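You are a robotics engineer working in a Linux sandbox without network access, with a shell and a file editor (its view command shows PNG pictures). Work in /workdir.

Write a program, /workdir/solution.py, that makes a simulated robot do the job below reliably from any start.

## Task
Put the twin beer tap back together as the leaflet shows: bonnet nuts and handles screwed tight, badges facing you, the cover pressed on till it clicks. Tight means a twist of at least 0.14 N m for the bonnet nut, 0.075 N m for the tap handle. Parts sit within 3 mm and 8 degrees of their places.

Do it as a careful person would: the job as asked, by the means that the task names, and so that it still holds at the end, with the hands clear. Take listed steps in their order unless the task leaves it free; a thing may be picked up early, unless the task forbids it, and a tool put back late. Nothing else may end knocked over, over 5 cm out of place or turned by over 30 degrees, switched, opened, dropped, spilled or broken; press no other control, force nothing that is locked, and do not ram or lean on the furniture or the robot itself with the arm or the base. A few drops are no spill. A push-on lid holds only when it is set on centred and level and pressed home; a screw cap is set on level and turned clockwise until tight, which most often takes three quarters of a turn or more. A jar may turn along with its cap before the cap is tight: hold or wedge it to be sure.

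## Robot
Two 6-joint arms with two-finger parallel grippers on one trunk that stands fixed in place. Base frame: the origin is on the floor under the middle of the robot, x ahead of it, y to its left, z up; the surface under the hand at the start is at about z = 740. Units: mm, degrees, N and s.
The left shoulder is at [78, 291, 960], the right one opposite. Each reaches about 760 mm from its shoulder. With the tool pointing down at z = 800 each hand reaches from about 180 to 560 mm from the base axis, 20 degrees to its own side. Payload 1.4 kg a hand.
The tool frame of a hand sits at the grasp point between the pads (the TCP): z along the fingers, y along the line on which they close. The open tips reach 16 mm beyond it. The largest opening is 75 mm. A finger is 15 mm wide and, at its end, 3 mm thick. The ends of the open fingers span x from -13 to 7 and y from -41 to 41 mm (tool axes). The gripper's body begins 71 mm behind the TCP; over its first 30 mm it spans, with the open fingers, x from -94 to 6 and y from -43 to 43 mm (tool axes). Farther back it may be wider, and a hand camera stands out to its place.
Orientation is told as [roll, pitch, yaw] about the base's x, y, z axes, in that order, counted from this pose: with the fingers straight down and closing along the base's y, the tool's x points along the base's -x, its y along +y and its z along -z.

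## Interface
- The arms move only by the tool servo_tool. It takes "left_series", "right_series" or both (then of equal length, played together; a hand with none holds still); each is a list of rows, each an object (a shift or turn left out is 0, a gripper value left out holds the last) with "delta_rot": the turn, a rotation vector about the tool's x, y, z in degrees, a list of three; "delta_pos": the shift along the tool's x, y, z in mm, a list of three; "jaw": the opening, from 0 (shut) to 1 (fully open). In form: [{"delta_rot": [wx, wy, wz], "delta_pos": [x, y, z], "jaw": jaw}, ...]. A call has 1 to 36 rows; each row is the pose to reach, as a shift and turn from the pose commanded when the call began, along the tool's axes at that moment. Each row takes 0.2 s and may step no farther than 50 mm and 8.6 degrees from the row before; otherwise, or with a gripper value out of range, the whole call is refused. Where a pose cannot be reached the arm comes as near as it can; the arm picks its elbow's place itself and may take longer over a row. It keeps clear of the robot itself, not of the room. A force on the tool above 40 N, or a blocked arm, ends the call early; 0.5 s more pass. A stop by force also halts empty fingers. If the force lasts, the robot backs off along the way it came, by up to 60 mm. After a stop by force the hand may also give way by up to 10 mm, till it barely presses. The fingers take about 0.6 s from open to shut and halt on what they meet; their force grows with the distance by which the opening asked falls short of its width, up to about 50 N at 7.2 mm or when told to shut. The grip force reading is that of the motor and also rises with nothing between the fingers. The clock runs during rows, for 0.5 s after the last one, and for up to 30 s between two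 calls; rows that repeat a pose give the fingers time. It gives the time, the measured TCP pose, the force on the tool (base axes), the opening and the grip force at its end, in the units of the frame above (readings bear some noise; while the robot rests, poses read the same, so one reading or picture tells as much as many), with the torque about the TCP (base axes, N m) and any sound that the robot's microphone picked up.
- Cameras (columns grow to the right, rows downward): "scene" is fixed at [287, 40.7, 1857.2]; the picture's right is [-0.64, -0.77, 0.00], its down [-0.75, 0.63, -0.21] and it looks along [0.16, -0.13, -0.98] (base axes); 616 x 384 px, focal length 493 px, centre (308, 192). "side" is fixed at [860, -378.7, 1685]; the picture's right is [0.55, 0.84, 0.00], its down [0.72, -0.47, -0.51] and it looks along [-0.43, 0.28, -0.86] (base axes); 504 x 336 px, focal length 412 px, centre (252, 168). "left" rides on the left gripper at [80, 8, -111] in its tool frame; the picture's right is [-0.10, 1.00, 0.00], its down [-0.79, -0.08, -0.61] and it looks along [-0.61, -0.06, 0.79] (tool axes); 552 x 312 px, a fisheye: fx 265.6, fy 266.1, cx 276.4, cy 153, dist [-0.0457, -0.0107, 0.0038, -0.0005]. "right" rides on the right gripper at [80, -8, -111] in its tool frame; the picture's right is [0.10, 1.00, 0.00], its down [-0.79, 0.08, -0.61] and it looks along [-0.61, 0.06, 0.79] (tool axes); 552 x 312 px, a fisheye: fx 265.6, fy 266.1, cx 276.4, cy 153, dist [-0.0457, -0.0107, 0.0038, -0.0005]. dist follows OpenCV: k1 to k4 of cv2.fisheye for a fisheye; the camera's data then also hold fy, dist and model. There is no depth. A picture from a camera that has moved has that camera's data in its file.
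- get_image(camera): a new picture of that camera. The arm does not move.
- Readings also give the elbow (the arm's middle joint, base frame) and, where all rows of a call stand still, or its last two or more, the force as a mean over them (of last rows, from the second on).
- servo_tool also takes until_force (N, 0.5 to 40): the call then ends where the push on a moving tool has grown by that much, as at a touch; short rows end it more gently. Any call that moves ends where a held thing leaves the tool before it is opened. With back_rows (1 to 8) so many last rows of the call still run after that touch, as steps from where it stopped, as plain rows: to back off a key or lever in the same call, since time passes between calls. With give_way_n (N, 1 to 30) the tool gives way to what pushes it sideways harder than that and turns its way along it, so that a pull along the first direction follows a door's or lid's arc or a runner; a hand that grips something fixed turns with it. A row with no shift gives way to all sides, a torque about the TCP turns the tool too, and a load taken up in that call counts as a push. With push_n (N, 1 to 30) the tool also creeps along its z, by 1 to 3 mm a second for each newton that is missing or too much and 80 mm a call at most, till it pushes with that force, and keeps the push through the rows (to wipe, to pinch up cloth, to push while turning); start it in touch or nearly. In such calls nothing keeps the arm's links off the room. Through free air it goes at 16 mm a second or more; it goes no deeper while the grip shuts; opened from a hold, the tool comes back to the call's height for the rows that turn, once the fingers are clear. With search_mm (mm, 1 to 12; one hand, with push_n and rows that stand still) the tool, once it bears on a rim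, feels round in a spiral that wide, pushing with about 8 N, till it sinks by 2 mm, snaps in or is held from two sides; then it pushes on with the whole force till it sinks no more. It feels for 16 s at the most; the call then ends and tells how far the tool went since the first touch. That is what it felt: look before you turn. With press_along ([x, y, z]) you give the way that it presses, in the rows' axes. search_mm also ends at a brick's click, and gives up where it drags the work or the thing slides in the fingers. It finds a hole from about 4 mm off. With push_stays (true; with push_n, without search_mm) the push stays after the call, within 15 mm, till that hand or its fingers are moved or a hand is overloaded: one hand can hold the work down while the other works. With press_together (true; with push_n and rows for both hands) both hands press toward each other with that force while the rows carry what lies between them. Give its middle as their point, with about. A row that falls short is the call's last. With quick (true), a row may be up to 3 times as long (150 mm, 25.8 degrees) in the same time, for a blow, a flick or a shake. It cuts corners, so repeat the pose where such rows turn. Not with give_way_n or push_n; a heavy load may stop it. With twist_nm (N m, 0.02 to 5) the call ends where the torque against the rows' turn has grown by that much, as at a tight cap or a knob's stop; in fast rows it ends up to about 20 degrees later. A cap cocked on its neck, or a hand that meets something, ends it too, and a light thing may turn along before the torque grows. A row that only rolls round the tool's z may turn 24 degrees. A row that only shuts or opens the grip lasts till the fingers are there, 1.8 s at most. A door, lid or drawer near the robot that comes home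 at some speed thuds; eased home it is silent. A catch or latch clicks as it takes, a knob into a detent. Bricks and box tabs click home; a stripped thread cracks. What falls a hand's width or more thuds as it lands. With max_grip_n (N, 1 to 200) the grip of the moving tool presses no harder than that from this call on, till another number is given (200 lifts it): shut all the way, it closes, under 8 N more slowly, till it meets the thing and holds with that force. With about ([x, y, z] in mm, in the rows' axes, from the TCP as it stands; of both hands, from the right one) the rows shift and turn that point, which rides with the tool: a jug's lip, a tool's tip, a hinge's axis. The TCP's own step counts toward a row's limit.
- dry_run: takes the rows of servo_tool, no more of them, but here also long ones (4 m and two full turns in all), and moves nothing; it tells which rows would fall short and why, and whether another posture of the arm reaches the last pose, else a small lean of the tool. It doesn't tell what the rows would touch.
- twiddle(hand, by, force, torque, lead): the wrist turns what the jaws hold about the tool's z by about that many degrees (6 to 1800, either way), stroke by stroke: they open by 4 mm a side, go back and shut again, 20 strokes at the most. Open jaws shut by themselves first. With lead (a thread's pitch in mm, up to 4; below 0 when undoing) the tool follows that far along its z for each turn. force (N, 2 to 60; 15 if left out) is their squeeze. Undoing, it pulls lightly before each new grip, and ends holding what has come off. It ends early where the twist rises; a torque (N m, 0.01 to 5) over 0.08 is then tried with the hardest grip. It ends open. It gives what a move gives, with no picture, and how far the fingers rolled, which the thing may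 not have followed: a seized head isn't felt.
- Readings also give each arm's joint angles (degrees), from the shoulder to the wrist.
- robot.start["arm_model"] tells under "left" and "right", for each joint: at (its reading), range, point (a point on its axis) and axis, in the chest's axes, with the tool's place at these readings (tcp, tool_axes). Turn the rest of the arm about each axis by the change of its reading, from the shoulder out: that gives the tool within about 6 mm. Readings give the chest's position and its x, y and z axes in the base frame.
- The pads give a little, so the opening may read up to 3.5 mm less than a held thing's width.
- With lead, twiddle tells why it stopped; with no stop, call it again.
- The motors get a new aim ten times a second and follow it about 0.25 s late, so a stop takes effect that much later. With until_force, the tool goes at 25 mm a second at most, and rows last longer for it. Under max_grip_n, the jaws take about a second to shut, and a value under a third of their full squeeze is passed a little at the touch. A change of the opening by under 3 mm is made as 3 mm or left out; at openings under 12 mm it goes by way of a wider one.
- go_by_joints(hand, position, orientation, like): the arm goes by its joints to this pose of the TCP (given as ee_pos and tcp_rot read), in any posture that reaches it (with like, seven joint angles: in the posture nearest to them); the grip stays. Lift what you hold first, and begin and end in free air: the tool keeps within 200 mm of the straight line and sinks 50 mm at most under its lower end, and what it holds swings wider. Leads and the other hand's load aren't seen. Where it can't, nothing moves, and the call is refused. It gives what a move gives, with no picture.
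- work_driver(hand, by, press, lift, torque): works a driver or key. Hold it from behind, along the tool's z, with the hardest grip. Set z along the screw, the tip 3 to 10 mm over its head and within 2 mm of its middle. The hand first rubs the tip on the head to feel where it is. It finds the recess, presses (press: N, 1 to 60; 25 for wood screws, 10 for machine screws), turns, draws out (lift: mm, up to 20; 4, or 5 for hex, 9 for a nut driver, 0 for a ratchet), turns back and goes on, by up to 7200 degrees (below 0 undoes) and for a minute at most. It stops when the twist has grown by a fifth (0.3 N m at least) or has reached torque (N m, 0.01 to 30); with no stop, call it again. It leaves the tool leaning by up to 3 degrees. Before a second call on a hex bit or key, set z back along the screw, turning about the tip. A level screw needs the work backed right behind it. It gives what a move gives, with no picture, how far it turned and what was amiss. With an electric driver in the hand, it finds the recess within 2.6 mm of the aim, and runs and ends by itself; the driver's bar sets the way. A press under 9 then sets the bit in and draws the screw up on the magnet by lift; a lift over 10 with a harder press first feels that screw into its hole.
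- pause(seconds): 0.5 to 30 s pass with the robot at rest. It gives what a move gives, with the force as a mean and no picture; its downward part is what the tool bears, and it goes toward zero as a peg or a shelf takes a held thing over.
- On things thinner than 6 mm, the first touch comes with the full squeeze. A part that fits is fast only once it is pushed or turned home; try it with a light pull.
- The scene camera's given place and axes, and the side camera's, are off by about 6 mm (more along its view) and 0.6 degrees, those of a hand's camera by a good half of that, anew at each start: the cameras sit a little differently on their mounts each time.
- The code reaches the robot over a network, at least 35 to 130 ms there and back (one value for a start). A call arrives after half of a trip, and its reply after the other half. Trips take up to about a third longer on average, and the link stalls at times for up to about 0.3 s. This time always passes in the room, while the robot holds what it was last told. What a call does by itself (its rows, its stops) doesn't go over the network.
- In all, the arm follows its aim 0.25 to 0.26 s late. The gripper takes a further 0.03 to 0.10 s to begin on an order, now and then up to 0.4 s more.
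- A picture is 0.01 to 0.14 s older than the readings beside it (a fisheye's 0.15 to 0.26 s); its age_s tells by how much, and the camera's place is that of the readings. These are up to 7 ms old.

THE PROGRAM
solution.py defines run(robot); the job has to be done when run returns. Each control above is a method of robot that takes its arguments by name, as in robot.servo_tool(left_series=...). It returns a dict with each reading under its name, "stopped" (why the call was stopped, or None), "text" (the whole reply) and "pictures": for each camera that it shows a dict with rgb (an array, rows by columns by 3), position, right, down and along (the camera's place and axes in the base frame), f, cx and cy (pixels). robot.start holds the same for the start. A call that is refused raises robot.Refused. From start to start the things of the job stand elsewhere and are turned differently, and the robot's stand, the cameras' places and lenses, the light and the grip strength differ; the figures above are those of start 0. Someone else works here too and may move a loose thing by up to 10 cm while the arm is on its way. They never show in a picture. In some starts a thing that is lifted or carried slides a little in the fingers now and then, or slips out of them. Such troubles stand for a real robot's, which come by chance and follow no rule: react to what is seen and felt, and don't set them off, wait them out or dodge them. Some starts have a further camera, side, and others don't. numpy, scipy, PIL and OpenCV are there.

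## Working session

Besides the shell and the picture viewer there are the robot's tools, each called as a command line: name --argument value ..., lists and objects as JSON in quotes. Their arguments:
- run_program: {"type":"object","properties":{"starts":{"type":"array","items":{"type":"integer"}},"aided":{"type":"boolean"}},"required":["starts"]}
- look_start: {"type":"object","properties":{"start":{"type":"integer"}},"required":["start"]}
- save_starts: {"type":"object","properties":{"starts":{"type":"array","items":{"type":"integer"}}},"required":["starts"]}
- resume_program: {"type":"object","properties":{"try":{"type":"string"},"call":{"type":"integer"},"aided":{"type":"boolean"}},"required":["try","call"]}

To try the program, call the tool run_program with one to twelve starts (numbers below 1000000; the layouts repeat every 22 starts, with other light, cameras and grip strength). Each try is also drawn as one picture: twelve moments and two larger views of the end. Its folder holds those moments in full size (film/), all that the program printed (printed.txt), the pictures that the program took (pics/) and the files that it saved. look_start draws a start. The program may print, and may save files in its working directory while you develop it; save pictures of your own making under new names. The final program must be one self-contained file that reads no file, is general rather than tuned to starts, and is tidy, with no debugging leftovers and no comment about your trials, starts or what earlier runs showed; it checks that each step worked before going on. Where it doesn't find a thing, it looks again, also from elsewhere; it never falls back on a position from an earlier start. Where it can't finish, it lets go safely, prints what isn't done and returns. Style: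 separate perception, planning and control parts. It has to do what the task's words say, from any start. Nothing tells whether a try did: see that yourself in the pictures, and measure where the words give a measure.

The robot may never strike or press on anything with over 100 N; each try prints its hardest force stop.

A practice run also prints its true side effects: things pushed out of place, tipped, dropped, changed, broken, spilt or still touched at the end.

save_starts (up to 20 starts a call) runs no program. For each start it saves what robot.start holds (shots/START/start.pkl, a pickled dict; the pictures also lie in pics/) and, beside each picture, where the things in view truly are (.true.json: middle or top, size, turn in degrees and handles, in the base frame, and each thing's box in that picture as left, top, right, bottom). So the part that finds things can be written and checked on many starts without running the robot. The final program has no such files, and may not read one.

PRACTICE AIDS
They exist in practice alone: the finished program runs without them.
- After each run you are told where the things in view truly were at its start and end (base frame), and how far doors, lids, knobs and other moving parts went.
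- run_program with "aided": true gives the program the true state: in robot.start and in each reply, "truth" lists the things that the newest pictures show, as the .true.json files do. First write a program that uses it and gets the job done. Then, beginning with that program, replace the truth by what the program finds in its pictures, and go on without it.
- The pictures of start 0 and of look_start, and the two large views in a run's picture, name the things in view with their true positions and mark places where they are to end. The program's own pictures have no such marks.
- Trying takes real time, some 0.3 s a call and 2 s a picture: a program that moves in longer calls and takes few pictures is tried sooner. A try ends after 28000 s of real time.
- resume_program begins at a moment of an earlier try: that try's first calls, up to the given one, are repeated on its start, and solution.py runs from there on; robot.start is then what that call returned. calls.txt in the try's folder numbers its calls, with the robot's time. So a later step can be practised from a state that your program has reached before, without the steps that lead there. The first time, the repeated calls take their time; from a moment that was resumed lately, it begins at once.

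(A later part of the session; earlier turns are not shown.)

```bash
cd /workdir && wc -l src/*.py dev/*.py
```

```text
   320 src/a_geometry.py
   145 src/b_models.py
   248 src/c_fit.py
   328 src/d_survey.py
   220 src/e_parts.py
   114 src/m_paths.py
   103 src/n_grasps.py
   129 src/p_arm.py
   163 src/q_cell.py
   131 src/r_carry.py
    25 dev/arm0.py
    30 dev/cam.py
    19 dev/col.py
    96 dev/dbg.py
    21 dev/e1.py
    29 dev/fing.py
    67 dev/fing2.py
    86 dev/fit0.py
    27 dev/fitkin.py
    64 dev/kin.py
    52 dev/lib.py
     6 dev/show.py
    38 dev/study.py
    28 dev/study2.py
    19 dev/t1.py
    16 dev/t10.py
    13 dev/t11.py
    12 dev/t12.py
    11 dev/t13.py
    37 dev/t14.py
    11 dev/t15.py
    39 dev/t16.py
     6 dev/t17.py
    10 dev/t18.py
    52 dev/t19.py
    25 dev/t2.py
     9 dev/t3.py
    20 dev/t4.py
    17 dev/t5.py
    24 dev/t6.py
    36 dev/t7.py
    30 dev/t8.py
    36 dev/t9.py
    23 dev/tap1.py
    63 dev/tap2.py
    24 dev/util.py
   102 dev/x.py
    86 dev/x0.py
    16 dev/x1.py
    24 dev/x2.py
    14 dev/x3.py
    16 dev/x4.py
  3280 total
```

```bash
cd /workdir && cat src/a_geometry.py src/b_models.py
```

```text
import itertools
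import math
from functools import cached_property, lru_cache

import cv2
import numpy as np
from scipy.sparse.csgraph import dijkstra
from scipy.spatial import ConvexHull
from scipy.spatial.transform import Rotation

# ----------------------------------------------------------------------------
# Geometry: frames, the arms' kinematics, solids
# ----------------------------------------------------------------------------

EX, EY, UP = np.eye(3)
TOOL_DOWN = np.diag([-1.0, 1.0, -1.0])
SIDES = ("left", "right")


def unit(v):
    v = np.asarray(v, float)
    return v / (np.linalg.norm(v, axis=-1, keepdims=True) + 1e-12)


def norm(v):
    return float(np.linalg.norm(v))


def cross(a, b):
    return np.array([a[1] * b[2] - a[2] * b[1], a[2] * b[0] - a[0] * b[2], a[0] * b[1] - a[1] * b[0]])


def rotation(vector):
    """The matrix of a rotation vector given in degrees."""
    return cv2.Rodrigues(np.radians(np.asarray(vector, float)))[0]


def turn_of(matrix):
    """The rotation vector, in degrees, of a matrix."""
    return np.degrees(Rotation.from_matrix(matrix).as_rotvec())


def rx(a):
    c, s = math.cos(math.radians(a)), math.sin(math.radians(a))
    return np.array([[1, 0, 0], [0, c, -s], [0, s, c]])


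def ry(a):
    c, s = math.cos(math.radians(a)), math.sin(math.radians(a))
    return np.array([[c, 0, s], [0, 1, 0], [-s, 0, c]])


def rz(a):
    c, s = math.cos(math.radians(a)), math.sin(math.radians(a))
    return np.array([[c, -s, 0], [s, c, 0], [0, 0, 1]])


def wrap(a):
    return (a + 180.0) % 360.0 - 180.0


def heading(v):
    return math.degrees(math.atan2(v[1], v[0]))


def angle(a, b):
    return math.degrees(math.acos(max(-1.0, min(1.0, float(unit(a) @ unit(b))))))


def swing(a, b):
    """The shortest rotation that takes direction a to direction b."""
    axis = cross(unit(a), unit(b))
    if norm(axis) < 1e-6:
        axis = cross(a, EX if abs(unit(a)[0]) < 0.7 else EY)
    return rotation(unit(axis) * angle(a, b))


class Pose:
    """A place p and an orientation R; `a @ b` chains poses, `a(points)` maps points."""

    __slots__ = ("p", "R")

    def __init__(self, p=(0, 0, 0), R=np.eye(3)):
        self.p, self.R = np.array(p, float), R

    def __matmul__(self, other):
        return Pose(self.p + self.R @ other.p, self.R @ other.R)

    def __call__(self, points):
        return np.asarray(points, float) @ self.R.T + self.p

    @property
    def inv(self):
        return Pose(-self.R.T @ self.p, self.R.T)

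    @property
    def axis(self):
        return self.R[:, 2]

    def shifted(self, shift):
        return Pose(self.p + shift, self.R)

    def turned(self, R, about=None):
        about = self.p if about is None else about
        return Pose(about + R @ (self.p - about), R @ self.R)

    def toward(self, other, share):
        return Pose(self.p + share * (other.p - self.p), rotation(share * turn_of(other.R @ self.R.T)) @ self.R)


def leaning(yaw, lean):
    """Tool orientation that faces `yaw` and leans forward by `lean` from straight down."""
    return rz(yaw) @ ry(-lean) @ TOOL_DOWN


UPPER_ARM, FOREARM, FOREARM_BEND, WRIST, HAND, CRANK = 264.0, 252.25, 13.75, 73.8, 166.4, 44.0
JOINT_LOW = np.array([-148.0, -88.0, 20.0, -88.0, 2.0, -118.0])
JOINT_HIGH = np.array([173.0, 118.0, 175.0, 88.0, 178.0, 118.0])


def sign_of(side):
    return 1.0 if side == "left" else -1.0


def shoulder(side):
    return np.array([60.0, 300.0 * sign_of(side), 960.0])


def arm_chain(q, side):
    """The tool's pose and the points shoulder, elbow, wrist pitch, wrist yaw at joint angles q."""
    s = sign_of(side)
    H = rz(-s * q[0])
    pitch = q[1] + q[2] + q[3]
    points = [shoulder(side) + 20.0 * H[:, 0]]
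    for length, a in ((UPPER_ARM, q[1]), (FOREARM, q[1] + q[2] - FOREARM_BEND), (WRIST, pitch)):
        points.append(points[-1] + length * (math.sin(math.radians(a)) * H[:, 0] + math.cos(math.radians(a)) * UP))
    R = H @ ry(pitch - 180) @ rx(s * (q[4] - 90)) @ TOOL_DOWN @ rz(-s * q[5])
    return Pose(points[-1] + HAND * R[:, 2] + CRANK * R[:, 0], R), np.array(points)


def forward(q, side):
    return arm_chain(q, side)[0]


def inverse(pose, side):
    """Joint angles for a tool pose, or None if it is farther than the arm is long."""
    s = sign_of(side)
    w = pose.p - HAND * pose.R[:, 2] - CRANK * pose.R[:, 0] - shoulder(side)
    yaw = heading(w)
    M = rz(-yaw) @ pose.R
    pitch = math.atan2(M[0, 2], M[2, 2]) % (2 * math.pi)
    c, n = math.cos(pitch), math.sin(pitch)
    roll = math.atan2(n * M[2, 1] - c * M[0, 1], c * M[0, 0] - n * M[2, 0])
    out, up = math.hypot(w[0], w[1]) - 20.0 - WRIST * n, w[2] - WRIST * c
    cos_elbow = (out * out + up * up - UPPER_ARM ** 2 - FOREARM ** 2) / (2 * UPPER_ARM * FOREARM)
    if abs(cos_elbow) > 1:
        return None
    elbow = math.acos(cos_elbow)
    lift = math.atan2(out, up) - math.atan2(FOREARM * math.sin(elbow), UPPER_ARM + FOREARM * cos_elbow)
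    sideways = math.asin(max(-1.0, min(1.0, M[1, 2])))
    q = np.degrees([0.0, lift, elbow, pitch - lift - elbow, s * sideways, -s * roll])
    return q + [-s * yaw, 0, FOREARM_BEND, -FOREARM_BEND, 90, 0]


def jacobian(q, side, point):
    """How a point that rides with the tool moves (mm) and how the tool turns (degrees) for each joint's degree."""
    pose = forward(q, side)
    nudged = [forward(q + 0.01 * axis, side) for axis in np.eye(6)]
    return np.array([np.r_[n(point) - pose(point), turn_of(n.R @ pose.R.T)] for n in nudged]).T / 0.01


def joint_room(q):
    """Degrees left to the nearest joint limit."""
    return -99.0 if q is None else float(min((q - JOINT_LOW).min(), (JOINT_HIGH - q).min()))


def hull_planes(points):
    planes = ConvexHull(points).equations
    return planes[np.unique(planes.round(4), axis=0, return_index=True)[1]]


def circle(count):
    a = np.arange(count) * 2 * np.pi / count
    return np.stack([np.cos(a), np.sin(a), 0 * a], 1)


def line_points(a, b, step):
    count = max(1, round(norm(b - a) / step))
    return a + ((np.arange(count) + 0.5) / count)[:, None] * (b - a), np.tile(unit(b - a), (count, 1))


class Box:
    """A box between two corners; its edges show in pictures unless step is None."""

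    def __init__(self, low, high, step=4.0, solid=True, top_only=False):
        low, high = np.minimum(low, high).astype(float), np.maximum(low, high).astype(float)
        corners = np.array([[x, y, z] for x in (low[0], high[0]) for y in (low[1], high[1]) for z in (low[2], high[2])])
        self.hulls = [corners] if solid else []
        self.solids = [hull_planes(hull) for hull in self.hulls]
        lines = [line_points(corners[i], corners[i | bit], step) for i in range(8) for bit in (1, 2, 4)
                 if step and not i & bit and (i & 1 or not top_only)]
        self.lines = [np.concatenate(part) for part in zip(*lines)] if lines else [np.zeros((0, 3))] * 2

    def edges(self, eye):
        return self.lines


class Turned:
    """A turned solid. The profile's (radius, height) points run from the foot outward and up to the top."""

    def __init__(self, profile, pose=Pose(), step=2.5, smooth=(), solid=True):
        self.profile, self.pose, self.step = np.array(profile, float), pose, step
        self.runs = np.diff(self.profile, axis=0)
        self.normals = unit(self.runs[:, ::-1] * [1, -1])
        self.hulls = []
        if solid:
            rising = np.flatnonzero(self.runs[:, 1] > 0)
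            for group in np.split(rising, np.flatnonzero(np.diff(rising) > 1) + 1):
                levels = self.profile[group[0]:group[-1] + 2]
                self.hulls.append(pose(np.concatenate([circle(12) * r + z * UP for r, z in levels])))
        self.solids = [hull_planes(hull) for hull in self.hulls]
        rings = [(k, circle(max(12, round(2 * np.pi * self.profile[k, 0] / step))))
                 for k in range(1, len(self.profile) - 1)] if step else []
        self.index = np.concatenate([np.full(len(ring), k) for k, ring in rings] or [np.zeros(0, int)])
        self.outward = np.concatenate([ring for _, ring in rings] or [np.zeros((0, 3))])
        self.points = self.outward * self.profile[self.index, :1] + self.profile[self.index, 1:] * UP
        self.sharp = ~np.isin(self.index, smooth)

    def edges(self, eye):
        """Points and tangents of the creases and the outline as seen from `eye`."""
        if not self.step:
            return self.points, self.points
        eye = self.pose.inv(eye)
        sight = eye - self.points
        sight = np.stack([(sight * self.outward).sum(1), sight[:, 2]], 1)
        below = (sight * self.normals[self.index - 1]).sum(1) > 0
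        above = (sight * self.normals[self.index]).sum(1) > 0
        keep = (below != above) | (below & above & self.sharp)
        points, tangents = [self.points[keep]], [self.outward[keep][:, [1, 0, 2]] * [-1, 1, 0]]
        distance, bearing = math.hypot(eye[0], eye[1]) + 1e-9, math.atan2(eye[1], eye[0])
        for start, run, (nr, nz) in zip(self.profile, self.runs, self.normals):
            graze = (nr * start[0] - nz * (eye[2] - start[1])) / (nr * distance) if nr > 0.2 else 2.0
            if abs(graze) < 1 and norm(run) > 0.6 * self.step:
                for a in (bearing + math.acos(graze), bearing - math.acos(graze)):
                    plane = np.array([[math.cos(a), math.sin(a), 0], [0, 0, 1]])
                    line = line_points(start @ plane, (start + run) @ plane, self.step)
                    points.append(line[0])
                    tangents.append(line[1])
        return self.pose(np.concatenate(points)), np.concatenate(tangents) @ self.pose.R.T


def rod(radius, low, high, pose=Pose(), **options):
    return Turned([(0, low), (radius, low), (radius, high), (0, high)], pose, **options)


class Solids:
    """A set of convex solids, each given by its planes."""

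    def __init__(self, solids):
        self.list = list(solids)
        self.planes = np.concatenate(self.list or [np.array([[0, 0, 1, 1e6]])]).astype(np.float32)
        self.starts = np.cumsum([0] + [len(s) for s in self.list[:-1]])

    def distance(self, points):
        """For each point, no more than its distance to the nearest solid; negative inside."""
        heights = self.planes[:, :3] @ np.asarray(points, np.float32).T + self.planes[:, 3:]
        return np.maximum.reduceat(heights, self.starts, axis=0).min(0)

    def hide(self, points, eye, shrink=0.3):
        """Which points cannot be seen from `eye`."""
        at_point = self.planes[:, :3] @ np.asarray(points, np.float32).T + self.planes[:, 3:] + shrink
        at_eye = (self.planes[:, :3] @ np.asarray(eye, np.float32) + self.planes[:, 3] + shrink)[:, None]
        crossing = at_point / (at_point - at_eye + 1e-9)
        enter = np.where(at_point > 0, np.where(at_eye > 0, 2.0, crossing), 0.0)
        leave = np.where(at_eye > 0, crossing, 1.0)
        enter = np.maximum.reduceat(enter, self.starts, axis=0)
        return (enter < np.minimum(np.minimum.reduceat(leave, self.starts, axis=0), 1.0)).any(0)


def moved_solids(solids, pose):
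    moved = []
    for planes in solids:
        normals = planes[:, :3] @ pose.R.T
        moved.append(np.column_stack([normals, planes[:, 3] - normals @ pose.p]))
    return moved


class Fixed:
    """A shape as a piece of a larger one."""

    def __init__(self, shape, pose):
        self.shape, self.pose = shape, pose
        self.hulls, self.solids = [pose(hull) for hull in shape.hulls], moved_solids(shape.solids, pose)

    def edges(self, eye):
        points, tangents = self.shape.edges(self.pose, eye)
        return self.pose(points), tangents @ self.pose.R.T


class Shape:
    """A rigid thing made of boxes and turned solids."""

    def __init__(self, *pieces):
        self.pieces = pieces
        self.hulls = [hull for piece in pieces for hull in piece.hulls]
        self.solids = [solid for piece in pieces for solid in piece.solids]
        self.body = Solids(self.solids)
        corners = np.concatenate(self.hulls)
        self.middle = (corners.min(0) + corners.max(0)) / 2

    def edges(self, pose, eye):
        """The edge points and tangents, in the shape's own frame, that it does not hide itself."""
        eye = pose.inv(eye)
        points, tangents = (np.concatenate(part) for part in zip(*(piece.edges(eye) for piece in self.pieces)))
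        seen = ~self.body.hide(points, eye)
        return points[seen], tangents[seen]

    def at(self, pose):
        """The planes of its solids when it has this pose."""
        return moved_solids(self.solids, pose)


# ----------------------------------------------------------------------------
# Models: the tap, the boards, the parts and the hands (mm)
# ----------------------------------------------------------------------------

TABLE, PLATE_TOP, BOARD_TOP = 740.0, 6.0, 10.0
NECK_X, TAP_Y, NECK_TOP, BOSS_TOP, SOCKET_TOP = -75.0, 70.0, 98.0, 102.8, 102.2


def on_table(x, y, yaw):
    return Pose((x, y, TABLE), rz(yaw))


def tap_shape():
    """The bare tap. Its frame lies on the table under the brass boss; the spouts point along -x."""
    pieces = [Box((-56, -110, 0), (40, 110, PLATE_TOP - 0.4), 6, top_only=True),
              Turned([(0, -105), (19.9, -105), (23.8, -101), (23.8, 101), (19.9, 105), (0, 105)],
                     Pose((0, 0, 61.8), rx(90)), 5, smooth=(1, 4)),
              Turned([(21.7, 77), (21.7, 95.7), (17.2, 95.7)]),
              Turned([(17.2, 95.7), (17.2, BOSS_TOP), (0, BOSS_TOP)], step=2)]
    for s in (1, -1):
        y = s * TAP_Y
        barrel, neck = Pose((0, y, 61.8), ry(90)), Pose((NECK_X, y, 0))
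        pieces += [Box((-20, s * 28.5, PLATE_TOP - 0.4), (20, s * 43.7, 47)),
                   Box((-8.9, y - 11.6, 62), (8.9, y + 11.6, SOCKET_TOP), 2.5),
                   Box((-3.4, y - 6.6, SOCKET_TOP - 1), (3.4, y + 6.6, SOCKET_TOP), 2, solid=False, top_only=True),
                   Turned([(0, -39.2), (15, -39.2), (17.6, -36.6), (17.6, -10), (0, -10)], barrel, 4, smooth=(1,)),
                   Turned([(0, -101), (10.2, -101), (13.4, -97.8), (13.4, -10), (0, -10)], barrel, 3),
                   rod(6.5, -133, -100, barrel, step=None), rod(6, 14.6, 50, Pose((-127.2, y, 0)), step=4),
                   Turned([(12.3, 62), (12.3, 88.5), (0, 88.5)], neck, smooth=(1,)),
                   Turned([(12.3, 88.5), (12.8, 88.5), (12.8, NECK_TOP), (9.4, NECK_TOP), (9.4, 95)], neck, 2)]
    return Shape(*pieces)


def board_shape(s):
    """A parts board; s is 1 for the one on the left. The blocks stand on the far side, +x."""
    return Shape(Box((-75, -115, 0), (75, 115, BOARD_TOP), 7), Box((27, -14, BOARD_TOP), (53, 14, 38)),
                 Box((33.5, -75 * s - 15, BOARD_TOP), (46.5, -75 * s + 15, 26)),
                 rod(3, BOARD_TOP, 20, Pose((40, 75 * s, 0)), step=None))


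TAP = tap_shape()
BOARDS = {"left": board_shape(1), "right": board_shape(-1)}
LEAFLET = np.array([(x, y, z) for x, z in ((-12, 0), (180, 275), (205, 275), (205, 0)) for y in (-222, 222)])

OWN, OTHER, UNSURE, MIRROR = 1, -1, 0, 2


class Kind:
    """A kind of part. Its frame lies at its foot, with z along its axis."""

    either_way = False

    def __init__(self, name, shape, radius, height):
        self.name, self.shape, self.radius, self.height = name, shape, radius, height


class LooseKind(Kind):
    """A turned part that may lie anywhere. `looks` tells how each stretch of its profile shows `colour`."""

    def __init__(self, name, profile, looks, colour, count, smooth=(), either_way=False):
        body = Turned(profile, step=1.5, smooth=smooth)
        super().__init__(name, Shape(body), *body.profile.max(0))
        self.body, self.colour, self.count, self.either_way = body, colour, count, either_way
        self.spread = max(7.0, self.height / 5)
        step, patches = math.sqrt(self.radius * (self.radius + self.height) / 22), []
        for start, run, (outward, upward), look in zip(body.profile, body.runs, body.normals, looks):
            rows = max(1, round(norm(run) / step))
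            for r, z in start + run * ((np.arange(rows) + 0.5) / rows)[:, None]:
                ring = circle(max(6, round(2 * np.pi * r / step)))
                area = 2 * np.pi * r * norm(run) / rows / len(ring)
                patches += [np.r_[way * r + UP * (z - self.height / 2), way * outward + UP * upward, area, look] for way in ring]
        patches = np.array(patches, np.float32)
        self.points, self.normals, self.areas, self.looks = patches[:, :3], patches[:, 3:6], patches[:, 6], patches[:, 7]

    def radius_at(self, z):
        outer = self.body.profile[self.body.profile[:, 0] > 0.6 * self.radius]
        return float(np.interp(z, outer[:, 1], outer[:, 0]))


COVER = LooseKind("cover", [(0, 0), (21.8, 0), (21.8, 10.8), (18.8, 14), (0, 14)], [OWN] * 4, "grey", 1)
SEAT_RING = LooseKind("seat ring", [(0, 0), (5.3, 0), (8.9, 0), (8.9, 11.8), (5.3, 11.8), (0, 11.8)],
                      [UNSURE, OWN, OWN, OWN, UNSURE], "white", 2, either_way=True)
FRICTION_RING = LooseKind("friction ring", [(0, 0), (7.3, 0), (10.3, 0), (10.3, 8.5), (4.3, 8.5), (0, 8.5)],
                          [UNSURE, OWN, OWN, OWN, UNSURE], "red", 2)
NUT = LooseKind("bonnet nut", [(0, 0), (13.7, 0), (17, 0), (17, 32.8), (15, 35), (5, 35), (0, 35)],
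                [OWN, MIRROR, MIRROR, MIRROR, MIRROR, UNSURE], "grey", 2)
HANDLE = LooseKind("handle", [(0, 0), (4.2, 0), (7.8, 0), (7.8, 15), (7.2, 15), (11.5, 80), (8.5, 84), (0, 86)],
                   [UNSURE, UNSURE, OTHER, UNSURE, OWN, OWN, OWN], "black", 2, smooth=(4, 5, 6))
LOOSE_KINDS = (COVER, SEAT_RING, FRICTION_RING, NUT, HANDLE)
LEVER = Kind("ball lever", Shape(Box((-5, -2.2, 0), (5, 2.2, 25), 1.5),
                                 Turned([(0, 24), (6, 24), (7, 28), (9, 28), (9, 32), (4, 32), (4, 72), (0, 72)],
                                        step=1.5, smooth=(1, 2))), 9, 72)
BADGE = Kind("badge", Shape(Box((-2.5, -7, 0), (2.5, 7, 18), 1.5),
                            rod(25, -4, 4, Pose((0, 0, 42), ry(90)), step=2.0)), 25, 67)


def racked(kind, side):
    """Where a lever or a badge stands on its board."""
    return Pose((40, 0, 12)) if kind is LEVER else Pose((40, -75 * sign_of(side), BOARD_TOP))


SEAT_HEIGHTS = {COVER: 96.0, SEAT_RING: 93.2, LEVER: 79.2, FRICTION_RING: 113.8, NUT: 88.5, HANDLE: 135.0, BADGE: 90.0}
ENTRY_HEIGHTS = {COVER: BOSS_TOP, SEAT_RING: NECK_TOP, LEVER: 105.0, FRICTION_RING: 151.2, NUT: 151.2, HANDLE: 151.2,
                 BADGE: SOCKET_TOP}


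def seat_of(kind, side):
    """Where a part belongs, in the tap's frame."""
    y = 0.0 if kind is COVER else TAP_Y * sign_of(side)
    return Pose((0.0 if kind in (COVER, BADGE) else NECK_X, y, SEAT_HEIGHTS[kind]))


FINGER_TIP = 16.3
FINGER_BACK = np.array([[5.9, 3.3, 16.3], [6.0, 3.9, 10.4], [6.2, 5.3, 2.4], [6.3, 6.5, -5.6], [6.5, 8.1, -13.6],
                        [6.7, 12.1, -23.6], [6.9, 16.0, -33.6], [7.1, 19.9, -43.6]])
FINGER_SLOPE = np.array([[-6.2, -0.4, 10.4], [-15.5, 0.0, 2.4], [-24.8, 0.5, -8.6], [-37.4, 1.3, -23.6],
                         [-50.2, 2.0, -38.6]])
FINGER_LEVELS = np.array([[16.3, -4.0, 6.0, 3.3], [2.4, -15.5, 6.2, 5.3], [-13.6, -29.0, 6.5, 8.1],
                          [-43.6, -55.0, 7.0, 20.0], [-71.0, -85.0, 7.0, 25.0]])


def finger_outline(width):
    """Edge points and tangents of both fingers that show in the hand's own camera."""
    lines = []
    for chain in (FINGER_BACK, FINGER_SLOPE, np.array([[5.9, 0.0, FINGER_TIP], [5.9, 3.0, FINGER_TIP]])):
        for s in (1, -1):
            corners = (chain + [0, width / 2, 0]) * [1, s, 1]
            lines += [line_points(a, b, min(2.0, norm(b - a) / 3)) for a, b in zip(corners, corners[1:])]
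    return [np.concatenate(part) for part in zip(*lines)]


def finger_corners(level, width, s):
    z, slope, back, thick = level
    return [(x, s * (width / 2 + y), z) for x, y in ((slope, 0), (back, 0), (back, thick), (slope, 0.6 * thick))]


def hand_solids(width):
    """The fingers and the palm in the tool frame."""
    solids = Box((-94, -50, -101), (8, 50, -69)).solids
    for s in (1, -1):
        for a, b in zip(FINGER_LEVELS, FINGER_LEVELS[1:]):
            solids.append(hull_planes(np.array(finger_corners(a, width, s) + finger_corners(b, width, s))))
    return solids
```

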